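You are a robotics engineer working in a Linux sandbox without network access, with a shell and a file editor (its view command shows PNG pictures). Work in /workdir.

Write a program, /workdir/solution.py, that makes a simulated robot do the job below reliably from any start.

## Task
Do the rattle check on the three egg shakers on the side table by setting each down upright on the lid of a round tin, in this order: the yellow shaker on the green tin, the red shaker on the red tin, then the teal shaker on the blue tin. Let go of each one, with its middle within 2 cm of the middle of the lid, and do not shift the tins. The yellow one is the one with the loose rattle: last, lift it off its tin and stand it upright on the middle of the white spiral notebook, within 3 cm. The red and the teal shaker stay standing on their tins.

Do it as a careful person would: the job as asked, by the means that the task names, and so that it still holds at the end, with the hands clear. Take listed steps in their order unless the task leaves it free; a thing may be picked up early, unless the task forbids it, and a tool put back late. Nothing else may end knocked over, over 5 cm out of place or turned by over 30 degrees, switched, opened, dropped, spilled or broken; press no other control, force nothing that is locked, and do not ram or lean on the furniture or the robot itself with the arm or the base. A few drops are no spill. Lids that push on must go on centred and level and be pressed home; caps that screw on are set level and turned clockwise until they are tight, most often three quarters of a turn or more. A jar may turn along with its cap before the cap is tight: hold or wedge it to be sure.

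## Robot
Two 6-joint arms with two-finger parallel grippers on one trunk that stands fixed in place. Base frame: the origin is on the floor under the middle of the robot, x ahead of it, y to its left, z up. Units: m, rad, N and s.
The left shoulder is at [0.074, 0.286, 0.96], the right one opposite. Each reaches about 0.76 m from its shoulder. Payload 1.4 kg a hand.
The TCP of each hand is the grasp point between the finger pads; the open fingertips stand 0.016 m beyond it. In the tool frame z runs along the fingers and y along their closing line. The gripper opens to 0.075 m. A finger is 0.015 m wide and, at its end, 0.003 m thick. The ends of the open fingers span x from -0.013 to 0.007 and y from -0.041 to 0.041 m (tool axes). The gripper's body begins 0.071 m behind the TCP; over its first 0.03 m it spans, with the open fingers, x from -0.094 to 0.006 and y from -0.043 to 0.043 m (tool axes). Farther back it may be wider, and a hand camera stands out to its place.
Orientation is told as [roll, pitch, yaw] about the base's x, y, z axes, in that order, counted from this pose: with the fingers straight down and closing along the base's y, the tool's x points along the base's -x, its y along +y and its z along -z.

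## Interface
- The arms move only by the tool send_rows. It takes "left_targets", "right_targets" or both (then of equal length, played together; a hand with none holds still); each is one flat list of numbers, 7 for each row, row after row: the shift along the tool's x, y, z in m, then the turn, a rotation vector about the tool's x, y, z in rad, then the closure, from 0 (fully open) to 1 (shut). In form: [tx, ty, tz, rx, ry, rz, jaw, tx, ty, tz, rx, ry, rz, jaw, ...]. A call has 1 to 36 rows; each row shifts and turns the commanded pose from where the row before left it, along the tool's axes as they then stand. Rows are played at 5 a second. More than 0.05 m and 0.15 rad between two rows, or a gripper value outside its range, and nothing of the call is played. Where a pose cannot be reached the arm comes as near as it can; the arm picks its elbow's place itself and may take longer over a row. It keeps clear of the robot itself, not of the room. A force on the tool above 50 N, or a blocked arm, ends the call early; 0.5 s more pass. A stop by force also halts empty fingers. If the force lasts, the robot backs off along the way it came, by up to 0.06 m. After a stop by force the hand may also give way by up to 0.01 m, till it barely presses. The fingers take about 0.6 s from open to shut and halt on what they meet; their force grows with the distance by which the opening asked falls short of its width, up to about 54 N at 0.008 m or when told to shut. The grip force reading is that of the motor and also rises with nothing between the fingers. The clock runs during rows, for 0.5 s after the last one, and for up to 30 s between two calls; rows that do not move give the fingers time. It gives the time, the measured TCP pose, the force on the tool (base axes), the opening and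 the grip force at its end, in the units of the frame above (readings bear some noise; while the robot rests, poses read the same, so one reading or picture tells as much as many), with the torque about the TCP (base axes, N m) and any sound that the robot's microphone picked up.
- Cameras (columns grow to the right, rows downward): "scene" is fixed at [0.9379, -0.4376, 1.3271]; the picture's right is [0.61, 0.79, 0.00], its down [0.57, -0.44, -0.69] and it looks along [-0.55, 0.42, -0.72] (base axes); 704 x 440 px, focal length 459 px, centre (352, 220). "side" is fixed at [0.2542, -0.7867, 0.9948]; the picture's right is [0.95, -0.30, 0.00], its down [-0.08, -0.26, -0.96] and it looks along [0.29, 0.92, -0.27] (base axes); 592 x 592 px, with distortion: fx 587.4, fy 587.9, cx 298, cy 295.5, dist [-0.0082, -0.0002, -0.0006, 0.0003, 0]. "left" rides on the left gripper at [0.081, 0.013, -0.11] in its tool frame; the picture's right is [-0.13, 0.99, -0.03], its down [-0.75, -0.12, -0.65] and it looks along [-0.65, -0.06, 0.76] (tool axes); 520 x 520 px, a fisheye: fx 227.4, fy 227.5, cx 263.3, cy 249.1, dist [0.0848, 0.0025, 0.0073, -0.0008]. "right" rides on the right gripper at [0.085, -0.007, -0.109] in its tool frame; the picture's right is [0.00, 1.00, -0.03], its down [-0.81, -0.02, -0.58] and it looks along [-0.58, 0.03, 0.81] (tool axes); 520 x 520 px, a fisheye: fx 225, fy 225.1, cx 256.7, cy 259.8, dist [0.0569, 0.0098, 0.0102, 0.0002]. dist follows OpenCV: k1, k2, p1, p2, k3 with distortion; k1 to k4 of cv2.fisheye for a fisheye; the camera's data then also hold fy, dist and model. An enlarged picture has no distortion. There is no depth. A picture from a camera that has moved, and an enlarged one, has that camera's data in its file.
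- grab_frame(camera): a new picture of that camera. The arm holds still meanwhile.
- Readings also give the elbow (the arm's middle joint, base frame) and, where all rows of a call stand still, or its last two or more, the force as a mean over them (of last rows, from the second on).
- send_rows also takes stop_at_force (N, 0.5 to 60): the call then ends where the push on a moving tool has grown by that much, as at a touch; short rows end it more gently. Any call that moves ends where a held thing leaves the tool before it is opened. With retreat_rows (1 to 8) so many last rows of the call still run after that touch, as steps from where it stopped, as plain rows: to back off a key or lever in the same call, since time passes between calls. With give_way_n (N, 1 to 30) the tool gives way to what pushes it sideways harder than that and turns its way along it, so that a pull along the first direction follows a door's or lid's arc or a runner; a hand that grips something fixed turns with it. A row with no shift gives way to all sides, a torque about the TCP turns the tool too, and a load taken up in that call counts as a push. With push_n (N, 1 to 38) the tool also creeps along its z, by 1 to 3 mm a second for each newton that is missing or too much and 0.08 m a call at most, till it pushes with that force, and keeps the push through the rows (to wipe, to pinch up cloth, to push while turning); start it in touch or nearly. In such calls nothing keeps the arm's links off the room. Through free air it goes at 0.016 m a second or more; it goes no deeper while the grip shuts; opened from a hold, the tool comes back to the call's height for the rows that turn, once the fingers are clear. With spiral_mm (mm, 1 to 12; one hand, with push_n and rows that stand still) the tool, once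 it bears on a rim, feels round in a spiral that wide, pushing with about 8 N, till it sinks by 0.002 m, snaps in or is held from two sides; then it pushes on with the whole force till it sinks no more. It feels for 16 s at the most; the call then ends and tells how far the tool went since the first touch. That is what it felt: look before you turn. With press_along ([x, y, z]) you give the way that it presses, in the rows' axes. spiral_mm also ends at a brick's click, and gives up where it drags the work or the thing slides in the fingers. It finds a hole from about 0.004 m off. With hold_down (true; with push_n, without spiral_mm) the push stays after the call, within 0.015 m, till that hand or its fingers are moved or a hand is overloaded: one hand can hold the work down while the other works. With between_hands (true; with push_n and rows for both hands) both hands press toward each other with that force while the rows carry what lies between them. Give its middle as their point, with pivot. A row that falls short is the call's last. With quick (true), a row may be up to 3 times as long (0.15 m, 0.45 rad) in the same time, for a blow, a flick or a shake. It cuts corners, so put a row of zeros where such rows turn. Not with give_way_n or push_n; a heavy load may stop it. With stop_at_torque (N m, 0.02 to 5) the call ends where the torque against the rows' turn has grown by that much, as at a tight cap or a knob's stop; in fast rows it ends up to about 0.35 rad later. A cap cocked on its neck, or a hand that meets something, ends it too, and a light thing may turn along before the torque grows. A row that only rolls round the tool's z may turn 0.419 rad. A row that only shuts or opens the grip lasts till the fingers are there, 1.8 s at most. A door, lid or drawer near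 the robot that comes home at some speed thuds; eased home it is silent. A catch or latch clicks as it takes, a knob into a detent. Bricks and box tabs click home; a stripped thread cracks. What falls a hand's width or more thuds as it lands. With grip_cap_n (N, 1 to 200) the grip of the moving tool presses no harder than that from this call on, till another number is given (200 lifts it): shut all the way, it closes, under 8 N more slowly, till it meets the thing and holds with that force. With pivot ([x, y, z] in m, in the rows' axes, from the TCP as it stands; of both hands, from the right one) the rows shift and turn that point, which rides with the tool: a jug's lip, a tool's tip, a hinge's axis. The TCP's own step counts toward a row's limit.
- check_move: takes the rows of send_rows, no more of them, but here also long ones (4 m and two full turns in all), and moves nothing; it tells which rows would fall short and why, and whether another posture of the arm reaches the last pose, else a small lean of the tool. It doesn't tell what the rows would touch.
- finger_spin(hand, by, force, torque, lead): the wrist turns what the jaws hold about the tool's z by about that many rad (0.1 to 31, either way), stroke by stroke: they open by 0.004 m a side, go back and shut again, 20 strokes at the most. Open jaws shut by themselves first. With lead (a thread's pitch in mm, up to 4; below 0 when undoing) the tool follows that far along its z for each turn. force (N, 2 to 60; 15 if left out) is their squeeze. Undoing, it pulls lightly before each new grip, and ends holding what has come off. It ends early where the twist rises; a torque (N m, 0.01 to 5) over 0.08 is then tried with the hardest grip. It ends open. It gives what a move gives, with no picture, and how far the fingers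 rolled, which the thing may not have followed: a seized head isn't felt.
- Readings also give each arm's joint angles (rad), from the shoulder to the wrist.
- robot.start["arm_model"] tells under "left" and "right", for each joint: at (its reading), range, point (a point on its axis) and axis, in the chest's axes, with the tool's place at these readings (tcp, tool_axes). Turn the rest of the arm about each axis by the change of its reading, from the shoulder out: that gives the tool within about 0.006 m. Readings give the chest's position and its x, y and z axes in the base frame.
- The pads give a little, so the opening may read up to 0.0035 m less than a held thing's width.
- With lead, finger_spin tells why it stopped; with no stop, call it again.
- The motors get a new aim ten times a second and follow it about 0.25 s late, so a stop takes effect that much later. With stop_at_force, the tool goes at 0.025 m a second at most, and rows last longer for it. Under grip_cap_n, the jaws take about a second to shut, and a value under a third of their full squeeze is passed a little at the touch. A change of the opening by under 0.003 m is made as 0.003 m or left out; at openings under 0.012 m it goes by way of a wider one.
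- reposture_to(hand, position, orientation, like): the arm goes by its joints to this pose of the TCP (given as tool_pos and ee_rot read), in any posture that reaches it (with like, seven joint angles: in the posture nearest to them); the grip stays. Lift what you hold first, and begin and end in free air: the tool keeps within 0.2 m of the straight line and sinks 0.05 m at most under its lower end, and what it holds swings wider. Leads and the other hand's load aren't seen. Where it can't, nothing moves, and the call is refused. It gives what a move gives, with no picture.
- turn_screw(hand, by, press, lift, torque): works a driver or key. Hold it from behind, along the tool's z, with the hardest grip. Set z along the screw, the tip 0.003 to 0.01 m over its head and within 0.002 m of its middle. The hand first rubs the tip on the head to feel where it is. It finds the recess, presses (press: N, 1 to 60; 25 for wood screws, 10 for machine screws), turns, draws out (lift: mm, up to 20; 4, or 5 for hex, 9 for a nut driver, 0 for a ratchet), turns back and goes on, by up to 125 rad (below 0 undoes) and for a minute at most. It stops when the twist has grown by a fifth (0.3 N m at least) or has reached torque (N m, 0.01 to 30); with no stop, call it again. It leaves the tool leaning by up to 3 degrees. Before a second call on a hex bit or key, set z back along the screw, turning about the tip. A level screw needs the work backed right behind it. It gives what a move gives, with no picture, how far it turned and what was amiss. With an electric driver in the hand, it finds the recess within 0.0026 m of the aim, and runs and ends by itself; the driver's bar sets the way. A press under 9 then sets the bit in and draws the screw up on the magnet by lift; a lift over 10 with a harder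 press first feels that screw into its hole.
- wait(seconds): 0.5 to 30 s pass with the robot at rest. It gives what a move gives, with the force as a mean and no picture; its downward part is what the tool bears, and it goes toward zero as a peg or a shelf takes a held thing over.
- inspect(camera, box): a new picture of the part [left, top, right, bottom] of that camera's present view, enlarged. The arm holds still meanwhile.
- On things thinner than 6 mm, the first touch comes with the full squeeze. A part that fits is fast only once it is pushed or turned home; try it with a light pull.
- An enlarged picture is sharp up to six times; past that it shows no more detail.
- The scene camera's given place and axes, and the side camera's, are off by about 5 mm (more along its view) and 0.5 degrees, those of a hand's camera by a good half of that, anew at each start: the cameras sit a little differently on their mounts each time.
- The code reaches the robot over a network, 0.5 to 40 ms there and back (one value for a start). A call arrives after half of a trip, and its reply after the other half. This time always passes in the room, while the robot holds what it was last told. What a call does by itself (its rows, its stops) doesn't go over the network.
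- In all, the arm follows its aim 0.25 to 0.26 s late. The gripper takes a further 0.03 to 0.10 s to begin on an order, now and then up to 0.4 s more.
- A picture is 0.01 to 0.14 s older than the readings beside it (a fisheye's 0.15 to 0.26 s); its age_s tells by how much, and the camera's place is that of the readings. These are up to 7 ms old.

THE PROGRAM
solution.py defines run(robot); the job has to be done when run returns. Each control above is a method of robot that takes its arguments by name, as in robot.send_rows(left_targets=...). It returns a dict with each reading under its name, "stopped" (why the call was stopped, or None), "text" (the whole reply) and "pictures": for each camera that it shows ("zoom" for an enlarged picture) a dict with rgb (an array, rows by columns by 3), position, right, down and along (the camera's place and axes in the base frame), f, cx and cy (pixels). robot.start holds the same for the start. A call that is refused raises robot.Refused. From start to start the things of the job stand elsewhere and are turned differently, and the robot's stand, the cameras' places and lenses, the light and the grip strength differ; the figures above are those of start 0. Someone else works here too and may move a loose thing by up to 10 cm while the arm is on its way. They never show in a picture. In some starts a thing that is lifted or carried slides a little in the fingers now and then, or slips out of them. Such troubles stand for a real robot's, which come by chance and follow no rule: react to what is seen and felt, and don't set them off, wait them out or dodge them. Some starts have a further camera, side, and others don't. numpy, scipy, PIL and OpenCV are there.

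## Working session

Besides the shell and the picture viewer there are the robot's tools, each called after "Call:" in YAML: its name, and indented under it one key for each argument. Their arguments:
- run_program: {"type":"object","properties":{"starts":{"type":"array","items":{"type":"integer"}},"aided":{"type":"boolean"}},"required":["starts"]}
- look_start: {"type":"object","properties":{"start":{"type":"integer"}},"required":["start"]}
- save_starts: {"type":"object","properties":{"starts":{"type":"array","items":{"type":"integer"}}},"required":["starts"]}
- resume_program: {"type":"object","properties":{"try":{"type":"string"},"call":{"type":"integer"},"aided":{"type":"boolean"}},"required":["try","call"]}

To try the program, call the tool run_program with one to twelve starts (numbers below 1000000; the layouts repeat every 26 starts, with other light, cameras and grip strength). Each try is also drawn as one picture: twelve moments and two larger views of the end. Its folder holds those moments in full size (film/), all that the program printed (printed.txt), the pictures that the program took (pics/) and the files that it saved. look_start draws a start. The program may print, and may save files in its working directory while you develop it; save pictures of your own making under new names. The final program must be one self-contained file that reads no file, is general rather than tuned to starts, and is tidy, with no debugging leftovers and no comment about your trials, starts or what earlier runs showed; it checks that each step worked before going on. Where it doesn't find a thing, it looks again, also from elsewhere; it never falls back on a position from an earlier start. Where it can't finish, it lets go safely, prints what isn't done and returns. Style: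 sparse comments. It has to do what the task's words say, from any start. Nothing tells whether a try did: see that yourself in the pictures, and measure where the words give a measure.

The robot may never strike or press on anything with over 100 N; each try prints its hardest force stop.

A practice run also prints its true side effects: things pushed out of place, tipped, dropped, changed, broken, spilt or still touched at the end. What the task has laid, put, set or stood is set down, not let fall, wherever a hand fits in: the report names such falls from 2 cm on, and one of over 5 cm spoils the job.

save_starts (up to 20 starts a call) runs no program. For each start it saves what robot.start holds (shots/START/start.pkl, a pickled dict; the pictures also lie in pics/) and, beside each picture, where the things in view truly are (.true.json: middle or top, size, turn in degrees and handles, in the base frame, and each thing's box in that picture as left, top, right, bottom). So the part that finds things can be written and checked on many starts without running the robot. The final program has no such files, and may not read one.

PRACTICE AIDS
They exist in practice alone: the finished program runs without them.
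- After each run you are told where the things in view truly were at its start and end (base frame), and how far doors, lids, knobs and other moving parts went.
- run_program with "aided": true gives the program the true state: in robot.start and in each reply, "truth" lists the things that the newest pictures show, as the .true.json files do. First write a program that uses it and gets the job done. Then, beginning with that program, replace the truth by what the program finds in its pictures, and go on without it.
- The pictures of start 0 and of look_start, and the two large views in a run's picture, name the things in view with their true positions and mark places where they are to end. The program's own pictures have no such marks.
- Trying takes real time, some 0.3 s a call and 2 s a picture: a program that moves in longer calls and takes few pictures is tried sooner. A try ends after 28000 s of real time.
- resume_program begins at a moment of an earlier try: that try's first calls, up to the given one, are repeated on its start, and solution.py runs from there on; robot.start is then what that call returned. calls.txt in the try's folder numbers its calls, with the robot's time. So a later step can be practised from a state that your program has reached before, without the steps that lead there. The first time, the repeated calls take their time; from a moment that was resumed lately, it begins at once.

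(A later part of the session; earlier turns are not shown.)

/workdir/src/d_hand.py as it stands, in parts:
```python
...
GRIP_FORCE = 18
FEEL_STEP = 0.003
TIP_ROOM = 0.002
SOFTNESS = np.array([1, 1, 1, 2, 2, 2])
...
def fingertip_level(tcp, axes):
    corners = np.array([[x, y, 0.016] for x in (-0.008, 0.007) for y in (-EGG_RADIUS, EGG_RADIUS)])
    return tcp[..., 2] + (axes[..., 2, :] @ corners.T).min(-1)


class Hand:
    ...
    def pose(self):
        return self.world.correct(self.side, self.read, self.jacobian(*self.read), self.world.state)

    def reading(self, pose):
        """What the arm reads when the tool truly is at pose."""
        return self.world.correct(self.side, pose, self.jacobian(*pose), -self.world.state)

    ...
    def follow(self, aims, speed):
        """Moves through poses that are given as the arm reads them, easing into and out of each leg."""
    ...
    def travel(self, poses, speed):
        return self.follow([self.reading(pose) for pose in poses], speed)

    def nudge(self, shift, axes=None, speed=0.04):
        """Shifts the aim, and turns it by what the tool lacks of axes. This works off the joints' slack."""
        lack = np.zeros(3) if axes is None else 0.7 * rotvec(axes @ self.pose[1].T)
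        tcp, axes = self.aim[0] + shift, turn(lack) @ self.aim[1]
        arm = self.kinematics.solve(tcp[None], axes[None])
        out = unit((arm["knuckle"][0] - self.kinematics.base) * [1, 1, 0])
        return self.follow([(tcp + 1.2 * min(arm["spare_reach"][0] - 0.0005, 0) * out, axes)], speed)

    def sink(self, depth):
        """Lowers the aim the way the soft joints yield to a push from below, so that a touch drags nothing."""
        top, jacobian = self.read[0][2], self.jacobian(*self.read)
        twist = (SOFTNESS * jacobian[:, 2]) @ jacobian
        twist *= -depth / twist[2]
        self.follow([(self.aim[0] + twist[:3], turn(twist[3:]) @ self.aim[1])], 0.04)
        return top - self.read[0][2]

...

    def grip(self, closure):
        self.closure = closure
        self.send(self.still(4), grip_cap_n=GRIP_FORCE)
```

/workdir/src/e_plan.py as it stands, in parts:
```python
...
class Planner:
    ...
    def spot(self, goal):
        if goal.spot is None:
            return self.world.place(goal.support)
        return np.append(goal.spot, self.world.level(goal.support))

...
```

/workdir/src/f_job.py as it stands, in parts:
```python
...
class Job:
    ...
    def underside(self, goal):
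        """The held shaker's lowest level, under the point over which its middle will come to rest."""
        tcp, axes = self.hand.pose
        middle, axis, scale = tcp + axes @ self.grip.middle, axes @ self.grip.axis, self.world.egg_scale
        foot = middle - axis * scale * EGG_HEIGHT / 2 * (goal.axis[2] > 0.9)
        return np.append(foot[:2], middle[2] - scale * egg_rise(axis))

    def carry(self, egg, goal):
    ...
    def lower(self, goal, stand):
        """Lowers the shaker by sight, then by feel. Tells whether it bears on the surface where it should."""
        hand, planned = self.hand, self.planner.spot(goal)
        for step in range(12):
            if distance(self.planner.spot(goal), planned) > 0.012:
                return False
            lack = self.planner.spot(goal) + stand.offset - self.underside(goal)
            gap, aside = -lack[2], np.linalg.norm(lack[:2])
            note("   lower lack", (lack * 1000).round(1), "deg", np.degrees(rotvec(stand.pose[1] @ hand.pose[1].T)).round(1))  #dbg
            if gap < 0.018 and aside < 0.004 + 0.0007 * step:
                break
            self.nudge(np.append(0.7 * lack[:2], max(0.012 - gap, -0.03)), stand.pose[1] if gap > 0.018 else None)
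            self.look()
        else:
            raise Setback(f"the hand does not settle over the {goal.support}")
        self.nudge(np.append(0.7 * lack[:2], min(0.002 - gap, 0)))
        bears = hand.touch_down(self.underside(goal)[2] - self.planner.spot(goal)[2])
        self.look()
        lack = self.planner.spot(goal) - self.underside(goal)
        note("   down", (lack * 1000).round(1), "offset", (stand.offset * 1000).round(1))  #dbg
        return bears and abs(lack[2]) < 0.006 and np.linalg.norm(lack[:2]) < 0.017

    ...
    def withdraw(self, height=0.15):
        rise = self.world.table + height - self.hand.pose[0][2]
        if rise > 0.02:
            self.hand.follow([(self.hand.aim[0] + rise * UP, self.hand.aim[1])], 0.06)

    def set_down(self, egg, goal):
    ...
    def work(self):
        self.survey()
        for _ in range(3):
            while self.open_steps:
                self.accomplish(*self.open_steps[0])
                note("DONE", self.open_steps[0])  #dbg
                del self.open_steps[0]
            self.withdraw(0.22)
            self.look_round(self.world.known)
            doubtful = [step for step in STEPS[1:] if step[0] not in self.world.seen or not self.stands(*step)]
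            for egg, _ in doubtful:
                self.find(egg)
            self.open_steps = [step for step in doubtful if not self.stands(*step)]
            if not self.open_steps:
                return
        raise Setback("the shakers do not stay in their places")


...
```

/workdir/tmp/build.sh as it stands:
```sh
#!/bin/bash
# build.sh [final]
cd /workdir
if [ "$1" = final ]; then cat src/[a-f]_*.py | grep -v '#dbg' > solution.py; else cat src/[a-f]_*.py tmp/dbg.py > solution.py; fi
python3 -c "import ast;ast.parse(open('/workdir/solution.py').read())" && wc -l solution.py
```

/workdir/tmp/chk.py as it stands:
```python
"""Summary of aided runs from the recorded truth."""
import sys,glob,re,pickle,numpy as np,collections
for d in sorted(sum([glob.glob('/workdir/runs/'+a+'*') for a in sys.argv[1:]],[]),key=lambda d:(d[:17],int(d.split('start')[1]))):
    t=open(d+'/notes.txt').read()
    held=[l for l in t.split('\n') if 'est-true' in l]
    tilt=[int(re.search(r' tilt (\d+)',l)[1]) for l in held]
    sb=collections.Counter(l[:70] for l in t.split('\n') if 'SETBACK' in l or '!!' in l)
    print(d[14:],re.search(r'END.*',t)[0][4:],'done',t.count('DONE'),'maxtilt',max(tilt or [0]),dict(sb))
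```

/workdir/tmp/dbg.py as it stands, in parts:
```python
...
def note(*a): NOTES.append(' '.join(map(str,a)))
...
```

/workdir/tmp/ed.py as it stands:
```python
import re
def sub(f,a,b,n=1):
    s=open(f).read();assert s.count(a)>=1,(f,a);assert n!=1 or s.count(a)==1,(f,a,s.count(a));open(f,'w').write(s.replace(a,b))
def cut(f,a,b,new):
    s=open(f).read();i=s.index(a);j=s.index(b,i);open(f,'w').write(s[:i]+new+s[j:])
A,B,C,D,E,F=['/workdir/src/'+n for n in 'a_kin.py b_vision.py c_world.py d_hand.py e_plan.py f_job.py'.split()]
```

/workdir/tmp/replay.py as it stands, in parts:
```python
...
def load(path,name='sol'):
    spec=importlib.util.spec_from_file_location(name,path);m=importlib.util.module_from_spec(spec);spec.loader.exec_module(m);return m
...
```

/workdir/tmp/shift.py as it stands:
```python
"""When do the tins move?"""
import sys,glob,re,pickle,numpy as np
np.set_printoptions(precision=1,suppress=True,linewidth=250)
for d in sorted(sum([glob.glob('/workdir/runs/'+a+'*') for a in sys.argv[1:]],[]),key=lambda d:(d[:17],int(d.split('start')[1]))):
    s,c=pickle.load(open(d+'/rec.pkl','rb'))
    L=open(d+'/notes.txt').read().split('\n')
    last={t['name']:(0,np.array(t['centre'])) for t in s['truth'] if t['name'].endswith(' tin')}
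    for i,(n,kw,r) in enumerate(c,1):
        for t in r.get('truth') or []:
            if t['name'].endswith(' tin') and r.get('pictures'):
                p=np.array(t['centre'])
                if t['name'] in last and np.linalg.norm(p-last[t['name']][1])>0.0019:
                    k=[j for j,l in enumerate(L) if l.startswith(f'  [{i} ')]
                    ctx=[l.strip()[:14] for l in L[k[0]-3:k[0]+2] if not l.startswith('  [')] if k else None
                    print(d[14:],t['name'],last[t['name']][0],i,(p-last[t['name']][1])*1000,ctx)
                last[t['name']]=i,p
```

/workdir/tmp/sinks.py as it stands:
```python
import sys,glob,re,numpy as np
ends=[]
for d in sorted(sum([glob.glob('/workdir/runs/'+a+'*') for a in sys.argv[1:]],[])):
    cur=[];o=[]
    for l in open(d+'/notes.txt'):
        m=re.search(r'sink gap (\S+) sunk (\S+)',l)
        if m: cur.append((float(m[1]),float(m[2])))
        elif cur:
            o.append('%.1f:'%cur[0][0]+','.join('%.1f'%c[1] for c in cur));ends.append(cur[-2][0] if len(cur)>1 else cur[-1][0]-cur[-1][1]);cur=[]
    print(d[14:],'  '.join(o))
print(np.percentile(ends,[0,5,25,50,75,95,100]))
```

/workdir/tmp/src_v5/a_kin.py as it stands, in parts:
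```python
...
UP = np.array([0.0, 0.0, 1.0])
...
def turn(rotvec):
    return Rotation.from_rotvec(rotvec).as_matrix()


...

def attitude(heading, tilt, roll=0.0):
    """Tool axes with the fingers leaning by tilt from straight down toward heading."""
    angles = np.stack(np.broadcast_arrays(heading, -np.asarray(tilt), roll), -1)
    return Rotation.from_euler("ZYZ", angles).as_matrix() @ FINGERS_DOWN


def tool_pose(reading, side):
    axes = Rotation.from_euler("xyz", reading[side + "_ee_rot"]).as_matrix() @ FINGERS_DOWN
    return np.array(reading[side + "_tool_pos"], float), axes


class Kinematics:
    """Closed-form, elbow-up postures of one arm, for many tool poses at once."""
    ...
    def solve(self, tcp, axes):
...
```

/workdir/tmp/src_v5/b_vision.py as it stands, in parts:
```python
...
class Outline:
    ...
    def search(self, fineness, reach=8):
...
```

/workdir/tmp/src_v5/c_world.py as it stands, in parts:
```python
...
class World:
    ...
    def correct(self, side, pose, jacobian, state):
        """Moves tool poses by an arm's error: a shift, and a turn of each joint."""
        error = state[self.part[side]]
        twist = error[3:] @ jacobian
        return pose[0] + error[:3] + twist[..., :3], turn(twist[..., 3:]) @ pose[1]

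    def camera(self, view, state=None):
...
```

```bash
cd /workdir && tmp/build.sh && cat > tmp/jlag.py <<'E'
import sys,glob,re,pickle,numpy as np
sys.path.insert(0,'/workdir');import solution as S
np.set_printoptions(precision=0,suppress=True,linewidth=250)
V=sys.argv[1]=='v'
for d in sorted(sum([glob.glob('/workdir/runs/'+a+'*') for a in sys.argv[2:]],[])):
    s,c=pickle.load(open(d+'/rec.pkl','rb'))
    aim={k:S.tool_pose(s,k) for k in S.SIDES};K={k:S.Kinematics(s,k) for k in S.SIDES};H={k:[] for k in S.SIDES}
    q=lambda side,p:K[side].solve(p[0][None],p[1][None])['joints'][0]
    for i,(n,kw,r) in enumerate(c,1):
        if n!='send_rows': continue
        key=[k for k in kw if k.endswith('targets')][0];side=key.split('_')[0]
        p,R=aim[side];rows=np.reshape(kw[key],(-1,7));qs=[q(side,(p,R))]
        for row in rows: p,R=p+R@row[:3],R@S.turn(row[3:6]);qs.append(q(side,(p,R)))
        rd=S.tool_pose(r,side);dz=(p-aim[side][0])[2]
        aim[side]=rd if r['stopped'] else (p,R)
        lag=qs[-1]-q(side,rd);mv=qs[-1]-qs[max(0,len(qs)-6)]
        H[side].append((mv,lag))
        if V: print(i,side[0],len(rows),'G' if 'grip_cap_n' in kw else ' ','dz %.0f'%(dz*1000),'move',mv[1:4]*1000,'lag',lag[1:4]*1000,'read-aim',(rd[0]-p)*1000)
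    o=''
    for k in S.SIDES:
        if len(H[k])>10:
            mv,lag=map(np.array,zip(*H[k]))
            o+=f' | {k[0]} '+'  '.join('%3.0f/%3.0f'%(1000*np.median(lag[mv[:,j]>0.04,j]) if (mv[:,j]>0.04).any() else np.nan,1000*np.median(lag[mv[:,j]<-0.04,j]) if (mv[:,j]<-0.04).any() else np.nan) for j in range(4))
    print(d[14:],o)
E
python3 tmp/jlag.py n 016; python3 tmp/jlag.py v 017_start67 | head -42
```

```text
1642 solution.py
016_start52  | l nan/ -2   14/-19    1/-13    8/ -6 | r   2/  0   13/-19   -4/-10    5/ -6
016_start58  | r   4/ -1   14/-16    4/-10    5/ -6
016_start60  | l   3/ -0   13/-19   14/ -6    5/-10 | r nan/ -8   10/ -9    4/ -6    8/-14
016_start62  | l nan/nan   17/-14   -5/-11    6/-12 | r   2/ -1   15/-10   10/-13    5/ -4
016_start64  | l nan/nan   15/-15  nan/-14   14/ -3 | r  -1/ -6   12/-12    6/ -9    6/ -7
016_start67  | l nan/nan   13/-19   21/-18  -12/-15 | r  -2/ -4   13/-18  nan/ -7    5/ -7
016_start69  | l nan/nan   14/-16   18/ -7    8/-12 | r   3/ -3   15/-16   -2/-11    9/ -4
016_start70  | l   1/nan   15/-15   -6/ -8    9/ -6 | r   5/ -5   14/-19   -2/-15    8/ -9
016_start71  | l   3/ -4   15/-10   -9/-12    8/ -3 | r   3/ -6   13/-16    3/-11   12/-10
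016_start74  | l   4/nan   16/-14   -6/-10   10/-10 | r   1/ -4   13/-21    7/ -9    5/-11
016_start75  | l nan/nan   16/-22   21/-11    6/ -6 | r   4/ -4   14/-16    3/-11    4/ -8
016_start77  | l nan/ -4   11/-14  nan/ -6    5/ -7 | r   3/ -5   13/-18    1/ -7    6/ -6
1 r 13   dz -139 move [ 140.  -74. -191.] lag [ 16. -10.  -9.] read-aim [-2. -0.  4.]
3 r 5   dz -30 move [103. -64. -33.] lag [ 18. -15.  -3.] read-aim [-2. -1.  5.]
5 r 5   dz -30 move [ 85. -28. -50.] lag [ 16. -14.  -1.] read-aim [-1. -1.  4.]
7 r 5   dz -25 move [ 70. -23. -43.] lag [12. -5. -9.] read-aim [-0. -1.  4.]
9 r 3   dz -9 move [ 24.  -5. -19.] lag [12. -7. -7.] read-aim [-1. -1.  3.]
11 r 4 G dz 0 move [0. 0. 0.] lag [10.  0. -1.] read-aim [ 3. -0.  5.]
13 r 12   dz 46 move [ 187. -369.  166.] lag [  6.   1. -11.] read-aim [ 0. -2.  3.]
15 r 2   dz -6 move [ 20. -14. -10.] lag [ 11. -10.  -1.] read-aim [ 0. -2.  3.]
17 r 3   dz -11 move [ 30. -18. -12.] lag [ 10.  -9. -13.] read-aim [-2. -2.  1.]
18 r 2   dz -3 move [4. 2. 1.] lag [  3.  14. -17.] read-aim [ 2. -1.  5.]
19 r 2   dz -3 move [4. 2. 2.] lag [7. 7. 8.] read-aim [6. 1. 7.]
20 r 3   dz 9 move [-11.  -5.  -4.] lag [-2. -3.  9.] read-aim [ 1. -1. -1.]
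22 r 4 G dz 0 move [0. 0. 0.] lag [-2. -5. 13.] read-aim [ 1. -1. -1.]
24 r 10   dz 98 move [-78.  -7.  86.] lag [-19.  -4.   6.] read-aim [ -3.  -3. -13.]
26 r 11   dz -34 move [ 10.  37. -90.] lag [-6.  4. -4.] read-aim [-1.  1. -2.]
28 r 5   dz -30 move [ 74. -16. -59.] lag [ 14. -11.  -4.] read-aim [-1.  1.  4.]
30 r 5   dz -30 move [ 84. -41. -40.] lag [ 17. -16.   0.] read-aim [-1.  1.  5.]
32 r 5   dz -29 move [ 87. -54. -30.] lag [16. -9. -6.] read-aim [0. 1. 6.]
34 r 3   dz -12 move [ 35. -22. -13.] lag [ 15. -11.  -8.] read-aim [-1.  0.  4.]
36 r 2   dz 2 move [-0. -9.  9.] lag [14. -9. -0.] read-aim [1. 0. 5.]
38 r 4 G dz 0 move [0. 0. 0.] lag [10.  3. -8.] read-aim [ 3. -0.  6.]
40 r 11   dz 46 move [ 159. -298.  113.] lag [  8.  -2. -17.] read-aim [-1. -3.  2.]
42 r 2   dz -6 move [ 28. -34.   7.] lag [ 14. -17. -12.] read-aim [-3. -3.  1.]
44 r 3   dz -9 move [ 48. -63.  15.] lag [ 10. -11.  -7.] read-aim [-1. -2.  1.]
45 r 2   dz -3 move [3. 2. 2.] lag [ 19. -23.  10.] read-aim [ 1. -2.  5.]
46 r 2   dz -3 move [3. 1. 2.] lag [ 15. -16.   5.] read-aim [ 1. -2.  4.]
47 r 2   dz 6 move [-7. -4. -3.] lag [ 1. -1. -9.] read-aim [-1. -2. -1.]
49 r 4 G dz 0 move [0. 0. 0.] lag [  5. -10.  -5.] read-aim [-2. -3. -1.]
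51 r 10   dz 99 move [-93.  23.  70.] lag [-22.  13.  -2.] read-aim [ -1.  -2. -10.]
53 l 14   dz -149 move [ 147.  -32. -273.] lag [ 11.  -2. -20.] read-aim [-2. -0.  2.]
55 l 5   dz -30 move [ 92. -25. -71.] lag [ 12. -10.  -6.] read-aim [-2.  0.  3.]
57 l 5   dz -30 move [ 95. -40. -55.] lag [ 13. -10.  -6.] read-aim [-1.  1.  3.]
59 l 4   dz -22 move [ 70. -35. -36.] lag [  9. -12.   1.] read-aim [-1.  2.  2.]
61 l 3   dz -8 move [ 29. -21.  -7.] lag [ 12. -14.   3.] read-aim [-1.  2.  3.]
63 l 4 G dz 0 move [0. 0. 0.] lag [ 9. -3.  1.] read-aim [2. 1. 4.]
65 l 13   dz 58 move [ 196. -442.  235.] lag [ 15. -23.  -2.] read-aim [-1.  4.  1.]
67 l 4   dz -16 move [ 79. -92.   5.] lag [ 23. -36.   6.] read-aim [-1.  3.  1.]
69 l 3   dz -11 move [ 51. -63.  12.] lag [ 38. -68.  18.] read-aim [-2.  5.  1.]
70 l 2   dz -3 move [3. 2. 1.] lag [ 29. -53.  24.] read-aim [0. 3. 2.]
71 l 2   dz -3 move [3. 2. 2.] lag [ 35. -61.  40.] read-aim [2. 2. 5.]
72 l 3   dz 8 move [-7. -5. -4.] lag [ 11. -18.  -7.] read-aim [-1.  4. -1.]
74 l 4 G dz 0 move [0. 0. 0.] lag [  9. -32.   1.] read-aim [-4.  5. -7.]
```

```bash
cd /workdir && python3 tmp/jlag.py v 015_start3 | awk '$1>78 && $1<140'; python3 tmp/jlag.py v 016 017 | python3 -c "
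import sys,re,numpy as np
v=[np.array(re.search(r'read-aim \[(.*)\]',l)[1].split(),float) for l in sys.stdin if 'read-aim' in l and int(l.split()[2])>3 and ' G ' not in l]
print(np.percentile(v,[0,1,10,50,90,99,100],axis=0))"
```

```text
79 l 18   dz 231 move [-59. -29. 122.] lag [-11. -11.  12.] read-aim [ 1. -1. -6.]
80 r 14   dz -154 move [ 193. -250.  -14.] lag [ 20. -22.   5.] read-aim [-0. -3.  4.]
82 r 5   dz -30 move [ 68. -15. -51.] lag [ 16. -12.  -2.] read-aim [ 0. -1.  6.]
84 r 5   dz -30 move [ 61.  -1. -58.] lag [ 18. -15.  -0.] read-aim [ 0. -1.  6.]
86 r 5   dz -26 move [ 62. -18. -42.] lag [ 23. -19.  -4.] read-aim [-1. -1.  7.]
88 r 3   dz -9 move [ 35. -35.   0.] lag [ 24. -24.   0.] read-aim [-0. -1.  6.]
90 r 4 G dz 0 move [0. 0. 0.] lag [ 18. -29.  11.] read-aim [-1. -2.  2.]
92 r 16   dz 8 move [ 54.   7. -62.] lag [ 42.  -1. -59.] read-aim [ 12. -11.  16.]
93 r 13   dz -4 move [ 100. -207.  103.] lag [24.  8.  3.] read-aim [ 3. 12. 17.]
95 r 4   dz 11 move [-85. 134. -48.] lag [-4. 31. -2.] read-aim [ 3. 10.  8.]
97 r 2   dz 0 move [-13.  27. -14.] lag [-7. 37. -7.] read-aim [ 3. 11.  7.]
98 r 2   dz -5 move [7. 2. 3.] lag [ 6. 21. 15.] read-aim [ 5. 13. 12.]
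99 r 2   dz -5 move [7. 2. 3.] lag [14. 21. 18.] read-aim [ 7. 15. 17.]
100 r 3   dz 10 move [-14.  -4.  -5.] lag [ 3. 15.  7.] read-aim [ 2. 10.  7.]
102 r 4 G dz 0 move [0. 0. 0.] lag [-0. 21. -4.] read-aim [1. 9. 6.]
104 r 8   dz 72 move [-82. -20. 102.] lag [-11.   5.   1.] read-aim [-4.  5. -4.]
107 r 5   dz -4 move [  91. -163.   67.] lag [ 40. -24.  21.] read-aim [ 3.  5. 18.]
109 r 5   dz -30 move [ 49.  14. -34.] lag [ 26.  10. -10.] read-aim [ 3.  6. 18.]
111 r 5   dz -30 move [ 62.  -3. -54.] lag [ 17.  25. -15.] read-aim [ 4.  8. 17.]
113 r 5   dz -30 move [ 62.  -3. -60.] lag [ 16.  24. -25.] read-aim [ 2.  7. 15.]
115 r 2   dz -6 move [ 19. -11. -14.] lag [ 20.  19. -24.] read-aim [ 2.  7. 15.]
117 r 3   dz -10 move [ 27. -15. -12.] lag [ 23.  21. -18.] read-aim [ 4. 10. 19.]
119 r 2   dz -3 move [ -5.  23. -18.] lag [ 18.  32. -22.] read-aim [ 5. 11. 19.]
121 r 4 G dz 0 move [0. 0. 0.] lag [16.  4.  4.] read-aim [ 2.  8. 11.]
123 r 9   dz 29 move [ 61. -70.  33.] lag [ 16.  21. -14.] read-aim [ 3.  8. 15.]
125 r 4   dz -22 move [ 47. -12. -18.] lag [ 21.   8. -10.] read-aim [ 2.  7. 14.]
127 r 3   dz -8 move [ 21.  -9. -12.] lag [ 22.   8. -15.] read-aim [ 1.  7. 14.]
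128 r 2   dz -5 move [8. 1. 3.] lag [ 14.  32. -24.] read-aim [ 4. 10. 16.]
129 r 2   dz -5 move [8. 1. 3.] lag [23. 27. -8.] read-aim [ 8. 13. 21.]
130 r 2   dz -5 move [ 8. -0.  4.] lag [28. 33. -8.] read-aim [10. 15. 26.]
131 r 3   dz 10 move [-12.  -9.  -3.] lag [ 12.  34. -15.] read-aim [ 6. 11. 17.]
133 r 4 G dz 0 move [0. 0. 0.] lag [ 13.  32. -13.] read-aim [ 6. 11. 17.]
135 r 11   dz 108 move [-52. -46.  98.] lag [-14.  11.  -1.] read-aim [-2.  3. -5.]
136 r 3   dz 22 move [-28. -30.  58.] lag [-11.   9.   1.] read-aim [-2.  3. -4.]
139 r 14   dz 141 move [-110.   61.  113.] lag [ 0.  6. 14.] read-aim [3. 5. 2.]
[[ -8. -57. -17.]
 [ -5.  -4. -14.]
 [ -3.  -2.  -9.]
 [  0.   0.   3.]
 [  2.   2.   6.]
 [  4.   4.   8.]
 [  9.   5.  10.]]
```

```bash
cd /workdir && cp -r src tmp/src_v6 && python3 - <<'E'
import sys;sys.path.insert(0,'tmp')
from ed import *
cut(D,'    def sink(self, depth):','    def grip(self, closure):','''    def press(self, lead):
        """Leads the joints as they would yield to a push from below, the shoulder by lead: so a touch drags nothing."""
        top, jacobian = self.read[0][2], self.jacobian(*self.read)
        give = SOFTNESS * jacobian[:, 2]
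        self.follow([twisted(self.read, lead / give[1] * give @ jacobian)], 0.06)
        return top - self.read[0][2]

    def touch_down(self, gap):
        """Sinks by about gap, till what is held bears on something, and eases off. Tells whether it bears."""
        extra = 0.0
        while gap > -0.012 and extra < np.clip(0.005 + 4 * gap, 0.005, 0.03):
            sunk = self.press(SHOULDER_LAG + extra)
            note("   sink gap %.1f sunk %.1f" % (gap * 1000, sunk * 1000), "extra %.1f" % (extra * 1000), self.read[0], ((self.read[0] - self.aim[0]) * 1000).round(1))  #dbg
            gap, extra = gap - sunk, extra + 1.4 * (0.003 - sunk)
        self.press(0)
        return gap > -0.012

    def free_fingertips(self, level):
        """Rises till the fingers can open without dragging what lies under them."""
        for step in range(6):
            if fingertip_level(*self.pose) > level + TIP_ROOM:
                break
            note("   !! free tips", fingertip_level(*self.pose) - level)  #dbg
            self.press(-SHOULDER_LAG - 0.002 * step)

''')
sub(D,'''        self.closure = closure
''','''        self.press(0)
        self.closure = closure
''')
sub(D,'FEEL_STEP = 0.003\n','SHOULDER_LAG = 0.015\n')
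sub(D,'''        return self.follow([self.reading(pose) for pose in poses], speed)
''','''        """Moves through true poses. A rising shoulder is led by its friction, or the hand would dip first."""
        reads = [self.read] + [self.reading(pose) for pose in poses]
        shoulder = self.kinematics.solve(*map(np.array, zip(*reads)))["joints"][:, 1]
        legs = zip(reads, reads[1:], np.clip(np.diff(shoulder), -SHOULDER_LAG, 0))
        return self.follow([twisted(end, lead * self.jacobian(*end)[1]) for *ends, lead in legs for end in ends], speed)
''')
sub(A,'''def attitude(''','''def twisted(pose, twist):
    return pose[0] + twist[..., :3], turn(twist[..., 3:]) @ pose[1]


def attitude(''')
sub(C,'''        twist = error[3:] @ jacobian
        return pose[0] + error[:3] + twist[..., :3], turn(twist[..., 3:]) @ pose[1]
''','''        return twisted((pose[0] + error[:3], pose[1]), error[3:] @ jacobian)
''')
sub(F,'''        rise = self.world.table + height - self.hand.pose[0][2]
        if rise > 0.02:
            self.hand.follow([(self.hand.aim[0] + rise * UP, self.hand.aim[1])], 0.06)
''','''        tcp, axes = self.hand.pose
        rise = self.world.table + height - tcp[2]
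        if rise > 0.02:
            self.hand.travel([(tcp + rise * UP, axes)], 0.06)
''')
sub(F,'''        self.nudge(np.append(0.7 * lack[:2], min(0.002 - gap, 0)))
        bears = hand.touch_down(self.underside(goal)[2] - self.planner.spot(goal)[2])
''','''        for _ in range(3):
            if lack[2] < -0.005:
                self.nudge(np.append(0.7 * lack[:2], lack[2] + 0.003))
                lack = self.planner.spot(goal) + stand.offset - self.underside(goal)
        bears = hand.touch_down(-lack[2])
''')
E
tmp/build.sh
```

```text
1653 solution.py
```

Call:
run_program:
  starts: [52,67,70,74,75,60]
  aided: true

```text
start 52: the program ran to its end; ended at 167 s after 134 calls; force stops 0; side effects: none; picture: runs/019_start52/film.png
truly, at the start (base frame, m): egg shaker middle [0.517, -0.203, 0.654], turned -44.0 degrees; flux tin middle [0.596, -0.127, 0.636], turned -66.0 degrees; egg shaker middle [0.604, -0.293, 0.654], turned -35.0 degrees; tip cleaner tin middle [0.688, -0.215, 0.636], turned -67.0 degrees; egg shaker middle [0.585, 0.084, 0.654], turned -47.0 degrees; fader grease tin middle [0.684, -0.016, 0.636], turned -35.0 degrees; spiral notebook middle [0.441, -0.042, 0.631], turned -43.0 degrees
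truly, at the end (base frame, m): egg shaker middle [0.438, -0.043, 0.667], turned -23.0 degrees; flux tin middle [0.597, -0.128, 0.636], turned -66.0 degrees; egg shaker middle [0.686, -0.215, 0.678], turned -30.0 degrees; tip cleaner tin middle [0.689, -0.215, 0.636], turned -67.0 degrees; egg shaker middle [0.68, -0.016, 0.678], turned -30.0 degrees; fader grease tin middle [0.687, -0.018, 0.636], turned -35.0 degrees; spiral notebook middle [0.441, -0.042, 0.631], turned -43.0 degrees
truly, parts that move: booth microphone plug latch turns from 0 (shut) to 11 (open) degrees: -0 at the start, -0 to -0 on the way, -0 at the end

start 67: the program ran to its end; ended at 138 s after 115 calls; force stops 0; side effects: none; picture: runs/019_start67/film.png
truly, at the start (base frame, m): egg shaker middle [0.571, -0.168, 0.648], turned 173.0 degrees; flux tin middle [0.65, -0.093, 0.63], turned -174.0 degrees; egg shaker middle [0.675, -0.302, 0.648], turned -13.0 degrees; tip cleaner tin middle [0.724, -0.204, 0.63], turned -85.0 degrees; egg shaker middle [0.597, 0.135, 0.648], turned -44.0 degrees; fader grease tin middle [0.71, 0.014, 0.63], turned 18.0 degrees; spiral notebook middle [0.466, 0.027, 0.625], turned -44.0 degrees
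truly, at the end (base frame, m): egg shaker middle [0.462, 0.022, 0.661], turned -162.0 degrees; flux tin middle [0.654, -0.092, 0.63], turned -174.0 degrees; egg shaker middle [0.721, -0.206, 0.672], turned -4.0 degrees; tip cleaner tin middle [0.728, -0.203, 0.63], turned -85.0 degrees; egg shaker middle [0.699, 0.018, 0.672], turned -54.0 degrees; fader grease tin middle [0.713, 0.012, 0.63], turned 17.0 degrees; spiral notebook middle [0.466, 0.027, 0.625], turned -44.0 degrees
truly, parts that move: booth microphone plug latch turns from 0 (shut) to 11 (open) degrees: -0 at the start, -0 to -0 on the way, -0 at the end

start 70: the program ran to its end; ended at 138 s after 118 calls; force stops 0; side effects: none; picture: runs/019_start70/film.png
truly, at the start (base frame, m): egg shaker middle [0.473, -0.13, 0.604], turned 25.0 degrees; flux tin middle [0.532, -0.026, 0.587], turned 168.0 degrees; egg shaker middle [0.586, -0.19, 0.604], turned 29.0 degrees; tip cleaner tin middle [0.685, -0.151, 0.587], turned 5.0 degrees; egg shaker middle [0.533, 0.124, 0.604], turned 48.0 degrees; fader grease tin middle [0.674, 0.036, 0.587], turned 100.0 degrees; spiral notebook middle [0.399, 0.047, 0.582], turned -49.0 degrees
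truly, at the end (base frame, m): egg shaker middle [0.392, 0.052, 0.616], turned 25.0 degrees; flux tin middle [0.535, -0.025, 0.587], turned 168.0 degrees; egg shaker middle [0.688, -0.15, 0.626], turned 28.0 degrees; tip cleaner tin middle [0.691, -0.149, 0.587], turned 5.0 degrees; egg shaker middle [0.672, 0.038, 0.626], turned 23.0 degrees; fader grease tin middle [0.678, 0.035, 0.587], turned 100.0 degrees; spiral notebook middle [0.399, 0.047, 0.582], turned -49.0 degrees
truly, parts that move: booth microphone plug latch turns from 0 (shut) to 11 (open) degrees: -0 at the start, -0 to -0 on the way, -0 at the end

start 74: the program ran to its end; ended at 485 s after 406 calls; force stops 1, the hardest at 202 N; side effects: none; picture: runs/019_start74/film.png
truly, at the start (base frame, m): egg shaker middle [0.448, -0.115, 0.586], turned -23.0 degrees; flux tin middle [0.581, -0.033, 0.57], turned -56.0 degrees; egg shaker middle [0.575, -0.242, 0.586], turned -48.0 degrees; tip cleaner tin middle [0.593, -0.138, 0.57], turned -108.0 degrees; egg shaker middle [0.523, 0.12, 0.586], turned -115.0 degrees; fader grease tin middle [0.668, -0.002, 0.57], turned -45.0 degrees; spiral notebook middle [0.403, 0.028, 0.565], turned -51.0 degrees; booth microphone plug latch middle [0.68, -0.357, 0.58], turned to -0.0 degrees (shut 0.0, open 11.0); booth microphone plug middle [0.677, -0.364, 0.568], turned -19.0 degrees
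truly, at the end (base frame, m): egg shaker middle [0.403, 0.026, 0.598], turned 129.0 degrees; flux tin middle [0.573, -0.036, 0.57], turned -56.0 degrees; egg shaker middle [0.591, -0.138, 0.608], turned -39.0 degrees; tip cleaner tin middle [0.594, -0.137, 0.57], turned -108.0 degrees; egg shaker middle [0.668, -0.013, 0.608], turned -130.0 degrees; fader grease tin middle [0.68, -0.007, 0.57], turned -45.0 degrees; spiral notebook middle [0.401, 0.029, 0.565], turned -52.0 degrees; earbud case middle [0.829, -0.142, 0.566], turned -44.0 degrees; booth microphone plug latch middle [0.68, -0.357, 0.58], turned to -0.0 degrees (shut 0.0, open 11.0); booth microphone plug middle [0.677, -0.364, 0.568], turned -19.0 degrees
truly, parts that move: booth microphone plug latch turns from 0 (shut) to 11 (open) degrees: -0 at the start, -0 to -0 on the way, -0 at the end

start 75: the program ran to its end; ended at 146 s after 121 calls; force stops 0; side effects: none; picture: runs/019_start75/film.png
truly, at the start (base frame, m): egg shaker middle [0.574, -0.133, 0.641], turned 39.0 degrees; flux tin middle [0.643, -0.104, 0.623], turned 97.0 degrees; egg shaker middle [0.69, -0.323, 0.641], turned 115.0 degrees; tip cleaner tin middle [0.738, -0.133, 0.623], turned 51.0 degrees; egg shaker middle [0.601, 0.082, 0.641], turned -113.0 degrees; fader grease tin middle [0.705, 0.029, 0.623], turned -127.0 degrees; spiral notebook middle [0.439, -0.023, 0.618], turned 122.0 degrees
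truly, at the end (base frame, m): egg shaker middle [0.435, -0.028, 0.653], turned 54.0 degrees; flux tin middle [0.645, -0.104, 0.623], turned 97.0 degrees; egg shaker middle [0.731, -0.137, 0.663], turned 125.0 degrees; tip cleaner tin middle [0.739, -0.133, 0.623], turned 51.0 degrees; egg shaker middle [0.702, 0.031, 0.663], turned -113.0 degrees; fader grease tin middle [0.708, 0.028, 0.623], turned -127.0 degrees; spiral notebook middle [0.439, -0.023, 0.618], turned 122.0 degrees
truly, parts that move: booth microphone plug latch turns from 0 (shut) to 11 (open) degrees: -0 at the start, -0 to -0 on the way, -0 at the end

start 60: the program ran to its end; ended at 146 s after 117 calls; force stops 0; side effects: none; picture: runs/019_start60/film.png
truly, at the start (base frame, m): egg shaker middle [0.464, -0.104, 0.587], turned -68.0 degrees; flux tin middle [0.564, 0.021, 0.571], turned -150.0 degrees; egg shaker middle [0.559, -0.145, 0.587], turned 169.0 degrees; tip cleaner tin middle [0.665, -0.046, 0.571], turned -160.0 degrees; egg shaker middle [0.53, 0.159, 0.587], turned -118.0 degrees; fader grease tin middle [0.688, 0.085, 0.571], turned -15.0 degrees; spiral notebook middle [0.385, 0.052, 0.566], turned -43.0 degrees
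truly, at the end (base frame, m): egg shaker middle [0.382, 0.051, 0.599], turned -59.0 degrees; flux tin middle [0.564, 0.021, 0.571], turned -150.0 degrees; egg shaker middle [0.657, -0.048, 0.608], turned 174.0 degrees; tip cleaner tin middle [0.665, -0.046, 0.571], turned -160.0 degrees; egg shaker middle [0.676, 0.09, 0.608], turned -104.0 degrees; fader grease tin middle [0.688, 0.085, 0.571], turned -15.0 degrees; spiral notebook middle [0.385, 0.052, 0.566], turned -43.0 degrees; booth microphone plug middle [0.689, -0.222, 0.585], turned -34.0 degrees
truly, parts that move: booth microphone plug latch turns from 0 (shut) to 11 (open) degrees: -0 at the start, -0 to -0 on the way, -0 at the end
```

```bash
cd /workdir && python3 tmp/chk.py 019; python3 tmp/shift.py 019; python3 tmp/sinks.py 019; grep -nE "SETBACK|found|PLAN|plans|!!|DONE" runs/019_start74/notes.txt | cut -c1-230
```

```text
019_start52 time 166.8 calls 134 cpu 24 done 4 maxtilt 6 {'SETBACK the teal shaker is no longer as it was': 1}
019_start60 time 146.3 calls 117 cpu 16 done 4 maxtilt 7 {}
019_start67 time 137.7 calls 115 cpu 18 done 4 maxtilt 6 {}
019_start70 time 138.3 calls 118 cpu 18 done 4 maxtilt 6 {}
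019_start74 time 484.8 calls 406 cpu 72 done 5 maxtilt 108 {'   !! cut short stopped in row 1 (left hand): the force on the tool pa': 1, 'SETBACK the yellow shaker is no longer as it was': 1, 'SETBACK the yellow shaker does not come to rest on the table': 1}
019_start75 time 146.4 calls 121 cpu 17 done 4 maxtilt 9 {}
019_start52 fader grease tin 87 93 [ 3. -2.  0.] ['sink gap -0.0 ', 'sink gap -0.4 ', 'held 0.73 0.3 ', 'down [ 4.2 -0.']
019_start52 flux tin 111 114 [ 0. -2.  0.] ['take lack [2.7', 'held 0.85 0.73', 'route 1.9 [arr']
019_start67 flux tin 17 23 [4. 1. 0.] ['sink gap -0.4 ', 'sink gap -1.0 ', 'held 0.8 0.69 ', 'down [ 0.8  0.']
019_start67 tip cleaner tin 43 49 [3. 1. 0.] ['sink gap -0.4 ', 'sink gap -0.5 ', 'held 0.65 0.44', 'down [4.6 2.8 ']
019_start67 fader grease tin 71 76 [ 4. -2.  0.] ['sink gap 0.9 s', 'sink gap -0.8 ', 'held 0.79 0.34', 'down [10.8 -4.']
019_start70 flux tin 17 23 [3. 2. 0.] ['sink gap 0.2 s', 'sink gap -0.0 ', 'held 0.82 0.68', 'down [2.3 0.9 ']
019_start70 tip cleaner tin 45 51 [6. 2. 0.] ['sink gap -0.4 ', 'sink gap -0.7 ', 'held 0.62 0.35', 'down [ 0.2 -0.']
019_start70 fader grease tin 75 81 [ 4. -1.  0.] ['sink gap -0.8 ', 'sink gap -1.0 ', 'held 0.74 0.26', 'down [ 3.5 -1.']
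019_start74 flux tin 19 25 [2. 1. 0.] ['sink gap -0.3 ', 'sink gap -0.6 ', 'held 0.83 0.63', 'down [ 2.7 -0.']
019_start74 fader grease tin 79 88 [12. -5.  0.] ['sink gap 7.5 s', 'misfit left bl', 'held 0.71 0.28', 'down [ 0.3 -2.']
019_start74 flux tin 88 91 [-10.  -4.   0.] ['down [ 0.3 -2.', 'tips 10.2', '!! cut short s', 'misfit left gr']
019_start75 flux tin 17 23 [2. 0. 0.] ['sink gap -0.2 ', 'sink gap -0.3 ', 'held 0.66 0.67', 'down [0.9 1.4 ']
019_start75 fader grease tin 76 82 [ 3. -1.  0.] ['sink gap -0.8 ', 'sink gap -0.6 ', 'held 0.81 0.36', 'down [ 4.1 -2.']
019_start52 1.8:0.6,0.2,0.1  3.3:2.1,0.1,0.1  4.0:4.0,0.4,0.0  1.7:0.9,0.1,0.1
019_start60 2.0:1.8,0.0,-0.2  3.3:2.9,0.2,0.3  4.0:3.9,0.1,0.2  3.7:3.4,0.1,0.2
019_start67 1.7:2.1,0.6,0.4  2.9:3.3,0.1,0.2  0.9:1.7,0.7  3.2:3.7,0.3,0.1
019_start70 3.1:2.9,0.2,0.5  3.1:3.5,0.3,-0.1  4.4:5.2,0.2,-0.5  4.3:4.4,0.1,0.3
019_start74 2.0:2.3,0.3,0.0  0.4:0.7,0.3  5.0:-1.0,-4.8,0.7,0.5,2.1,4.5  3.0:2.1,1.1,0.3  2.9:1.3,0.9,0.8  4.3:3.5,1.1,0.7  0.7:9.1,3.6,3.4  2.1:7.9,4.6,2.7  2.3:7.9,3.8,3.3  7.7:0.8,1.1,1.2,1.1,1.2,0.5  7.3:0.7,1.2,1.1,0.7,1.3,0.8  8.4:0.8,1.0,0.9,1.0,1.4,0.3  6.6:0.6,0.9,0.9,0.8,1.0  5.6:0.9,1.2,1.0,0.7,1.1  5.4:0.7,0.9,0.9,0.7,1.5  5.2:0.3,0.2,0.5,0.5,0.2,0.9  5.7:0.3,0.4,0.1,0.7,0.7,0.4  6.4:0.2,0.5,0.5,0.6,0.4,0.8  10.3:1.3,0.4,0.0,-0.4,-0.6,-1.3,-1.7  3.2:-0.5,0.3,0.2,0.5  2.7:3.8,0.2,0.4
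019_start75 3.5:3.7,0.1,0.0  3.7:3.4,0.0,0.9  2.9:3.7,-0.2,0.6  2.8:3.5,0.0,0.3
[-8.4 -5.6 -0.4  0.4  2.9  4.7  9.6]
6:   plans [np.float64(0.0)]
7:PLAN yellow shaker green tin None [0. 0. 1.] right tilt 32 place tilt 32 [-4.1  0.   1.1]
41:DONE ('yellow shaker', 'green tin')
42:   plans [np.float64(0.0)]
43:PLAN red shaker red tin None [0. 0. 1.] right tilt 32 place tilt 32 [-4.1  0.   1. ]
69:DONE ('red shaker', 'red tin')
70:   plans [np.float64(2.3)]
71:PLAN teal shaker blue tin None [0. 0. 1.] left tilt 46 place tilt 49 [-5.3  0.   1.9]
113:   !! cut short stopped in row 1 (left hand): the force on the tool passed its limit at 202 N (the readings are from after the stop); the commanded pose is now the measured one ['t 202 N (the readings are from after the stop);
117:DONE ('teal shaker', 'blue tin')
118:   plans [np.float64(0.3)]
119:PLAN yellow shaker notebook None [0. 0. 1.] right tilt 30 place tilt 30 [-4.   0.   0.9]
126:SETBACK the yellow shaker is no longer as it was
131:  [98 t121.4] found rs?,rt,ts,bt,gt?,nn z136 off [-22. -13. -27.] dh-6.3 sc 0.969 0.979 | egg [0.478, -0.07, 0.579] tilt 99 est tilt 0 on green tin err [86.2 42.8 22.3] up -7.0
137:  [101 t125.6] found rs?,ts,bt,rt,ys,gt,nn z147 off [-20. -14. -24.] dh-5.8 sc 0.967 0.977 | egg [0.478, -0.07, 0.579] tilt 99 est tilt 99 on green tin err [-12.6   5.6  -5.1] up -7.0
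138:   plans [np.float64(20.0)]
139:PLAN yellow shaker table [ 0.4267 -0.1144] [0. 0. 1.] right tilt 54 place tilt 37 [6.7 0.  5.4]
199:SETBACK the yellow shaker does not come to rest on the table
428:  [335 t398.8] found rs?,ts,ys,bt?,rt,nn z121 off [  2. -15. -18.] dh-8.3 sc 0.977 0.984 | egg [0.532, -0.224, 0.586] tilt 0 est tilt 0 on table err [-10.3   3.7  -7.9] up -0.0
429:   plans [np.float64(0.2)]
430:PLAN yellow shaker notebook None [0. 0. 1.] right tilt 30 place tilt 30 [-4.   0.   0.8]
468:DONE ('yellow shaker', 'notebook')
478:  [373 t444.8] found rs?,ts,ys,bt,rt,gt,nn z217 off [ -3. -21. -26.] dh-7.4 sc 0.974 0.982 | egg [0.664, 0.0, 0.608] tilt 0 est tilt 0 on blue tin err [-10.5   7.5  -7.5] up 22.0
479:   plans [np.float64(3.3)]
480:PLAN teal shaker blue tin None [0. 0. 1.] right tilt 54 place tilt 54 [-5.8  0.   2.5]
513:DONE ('teal shaker', 'blue tin')
```

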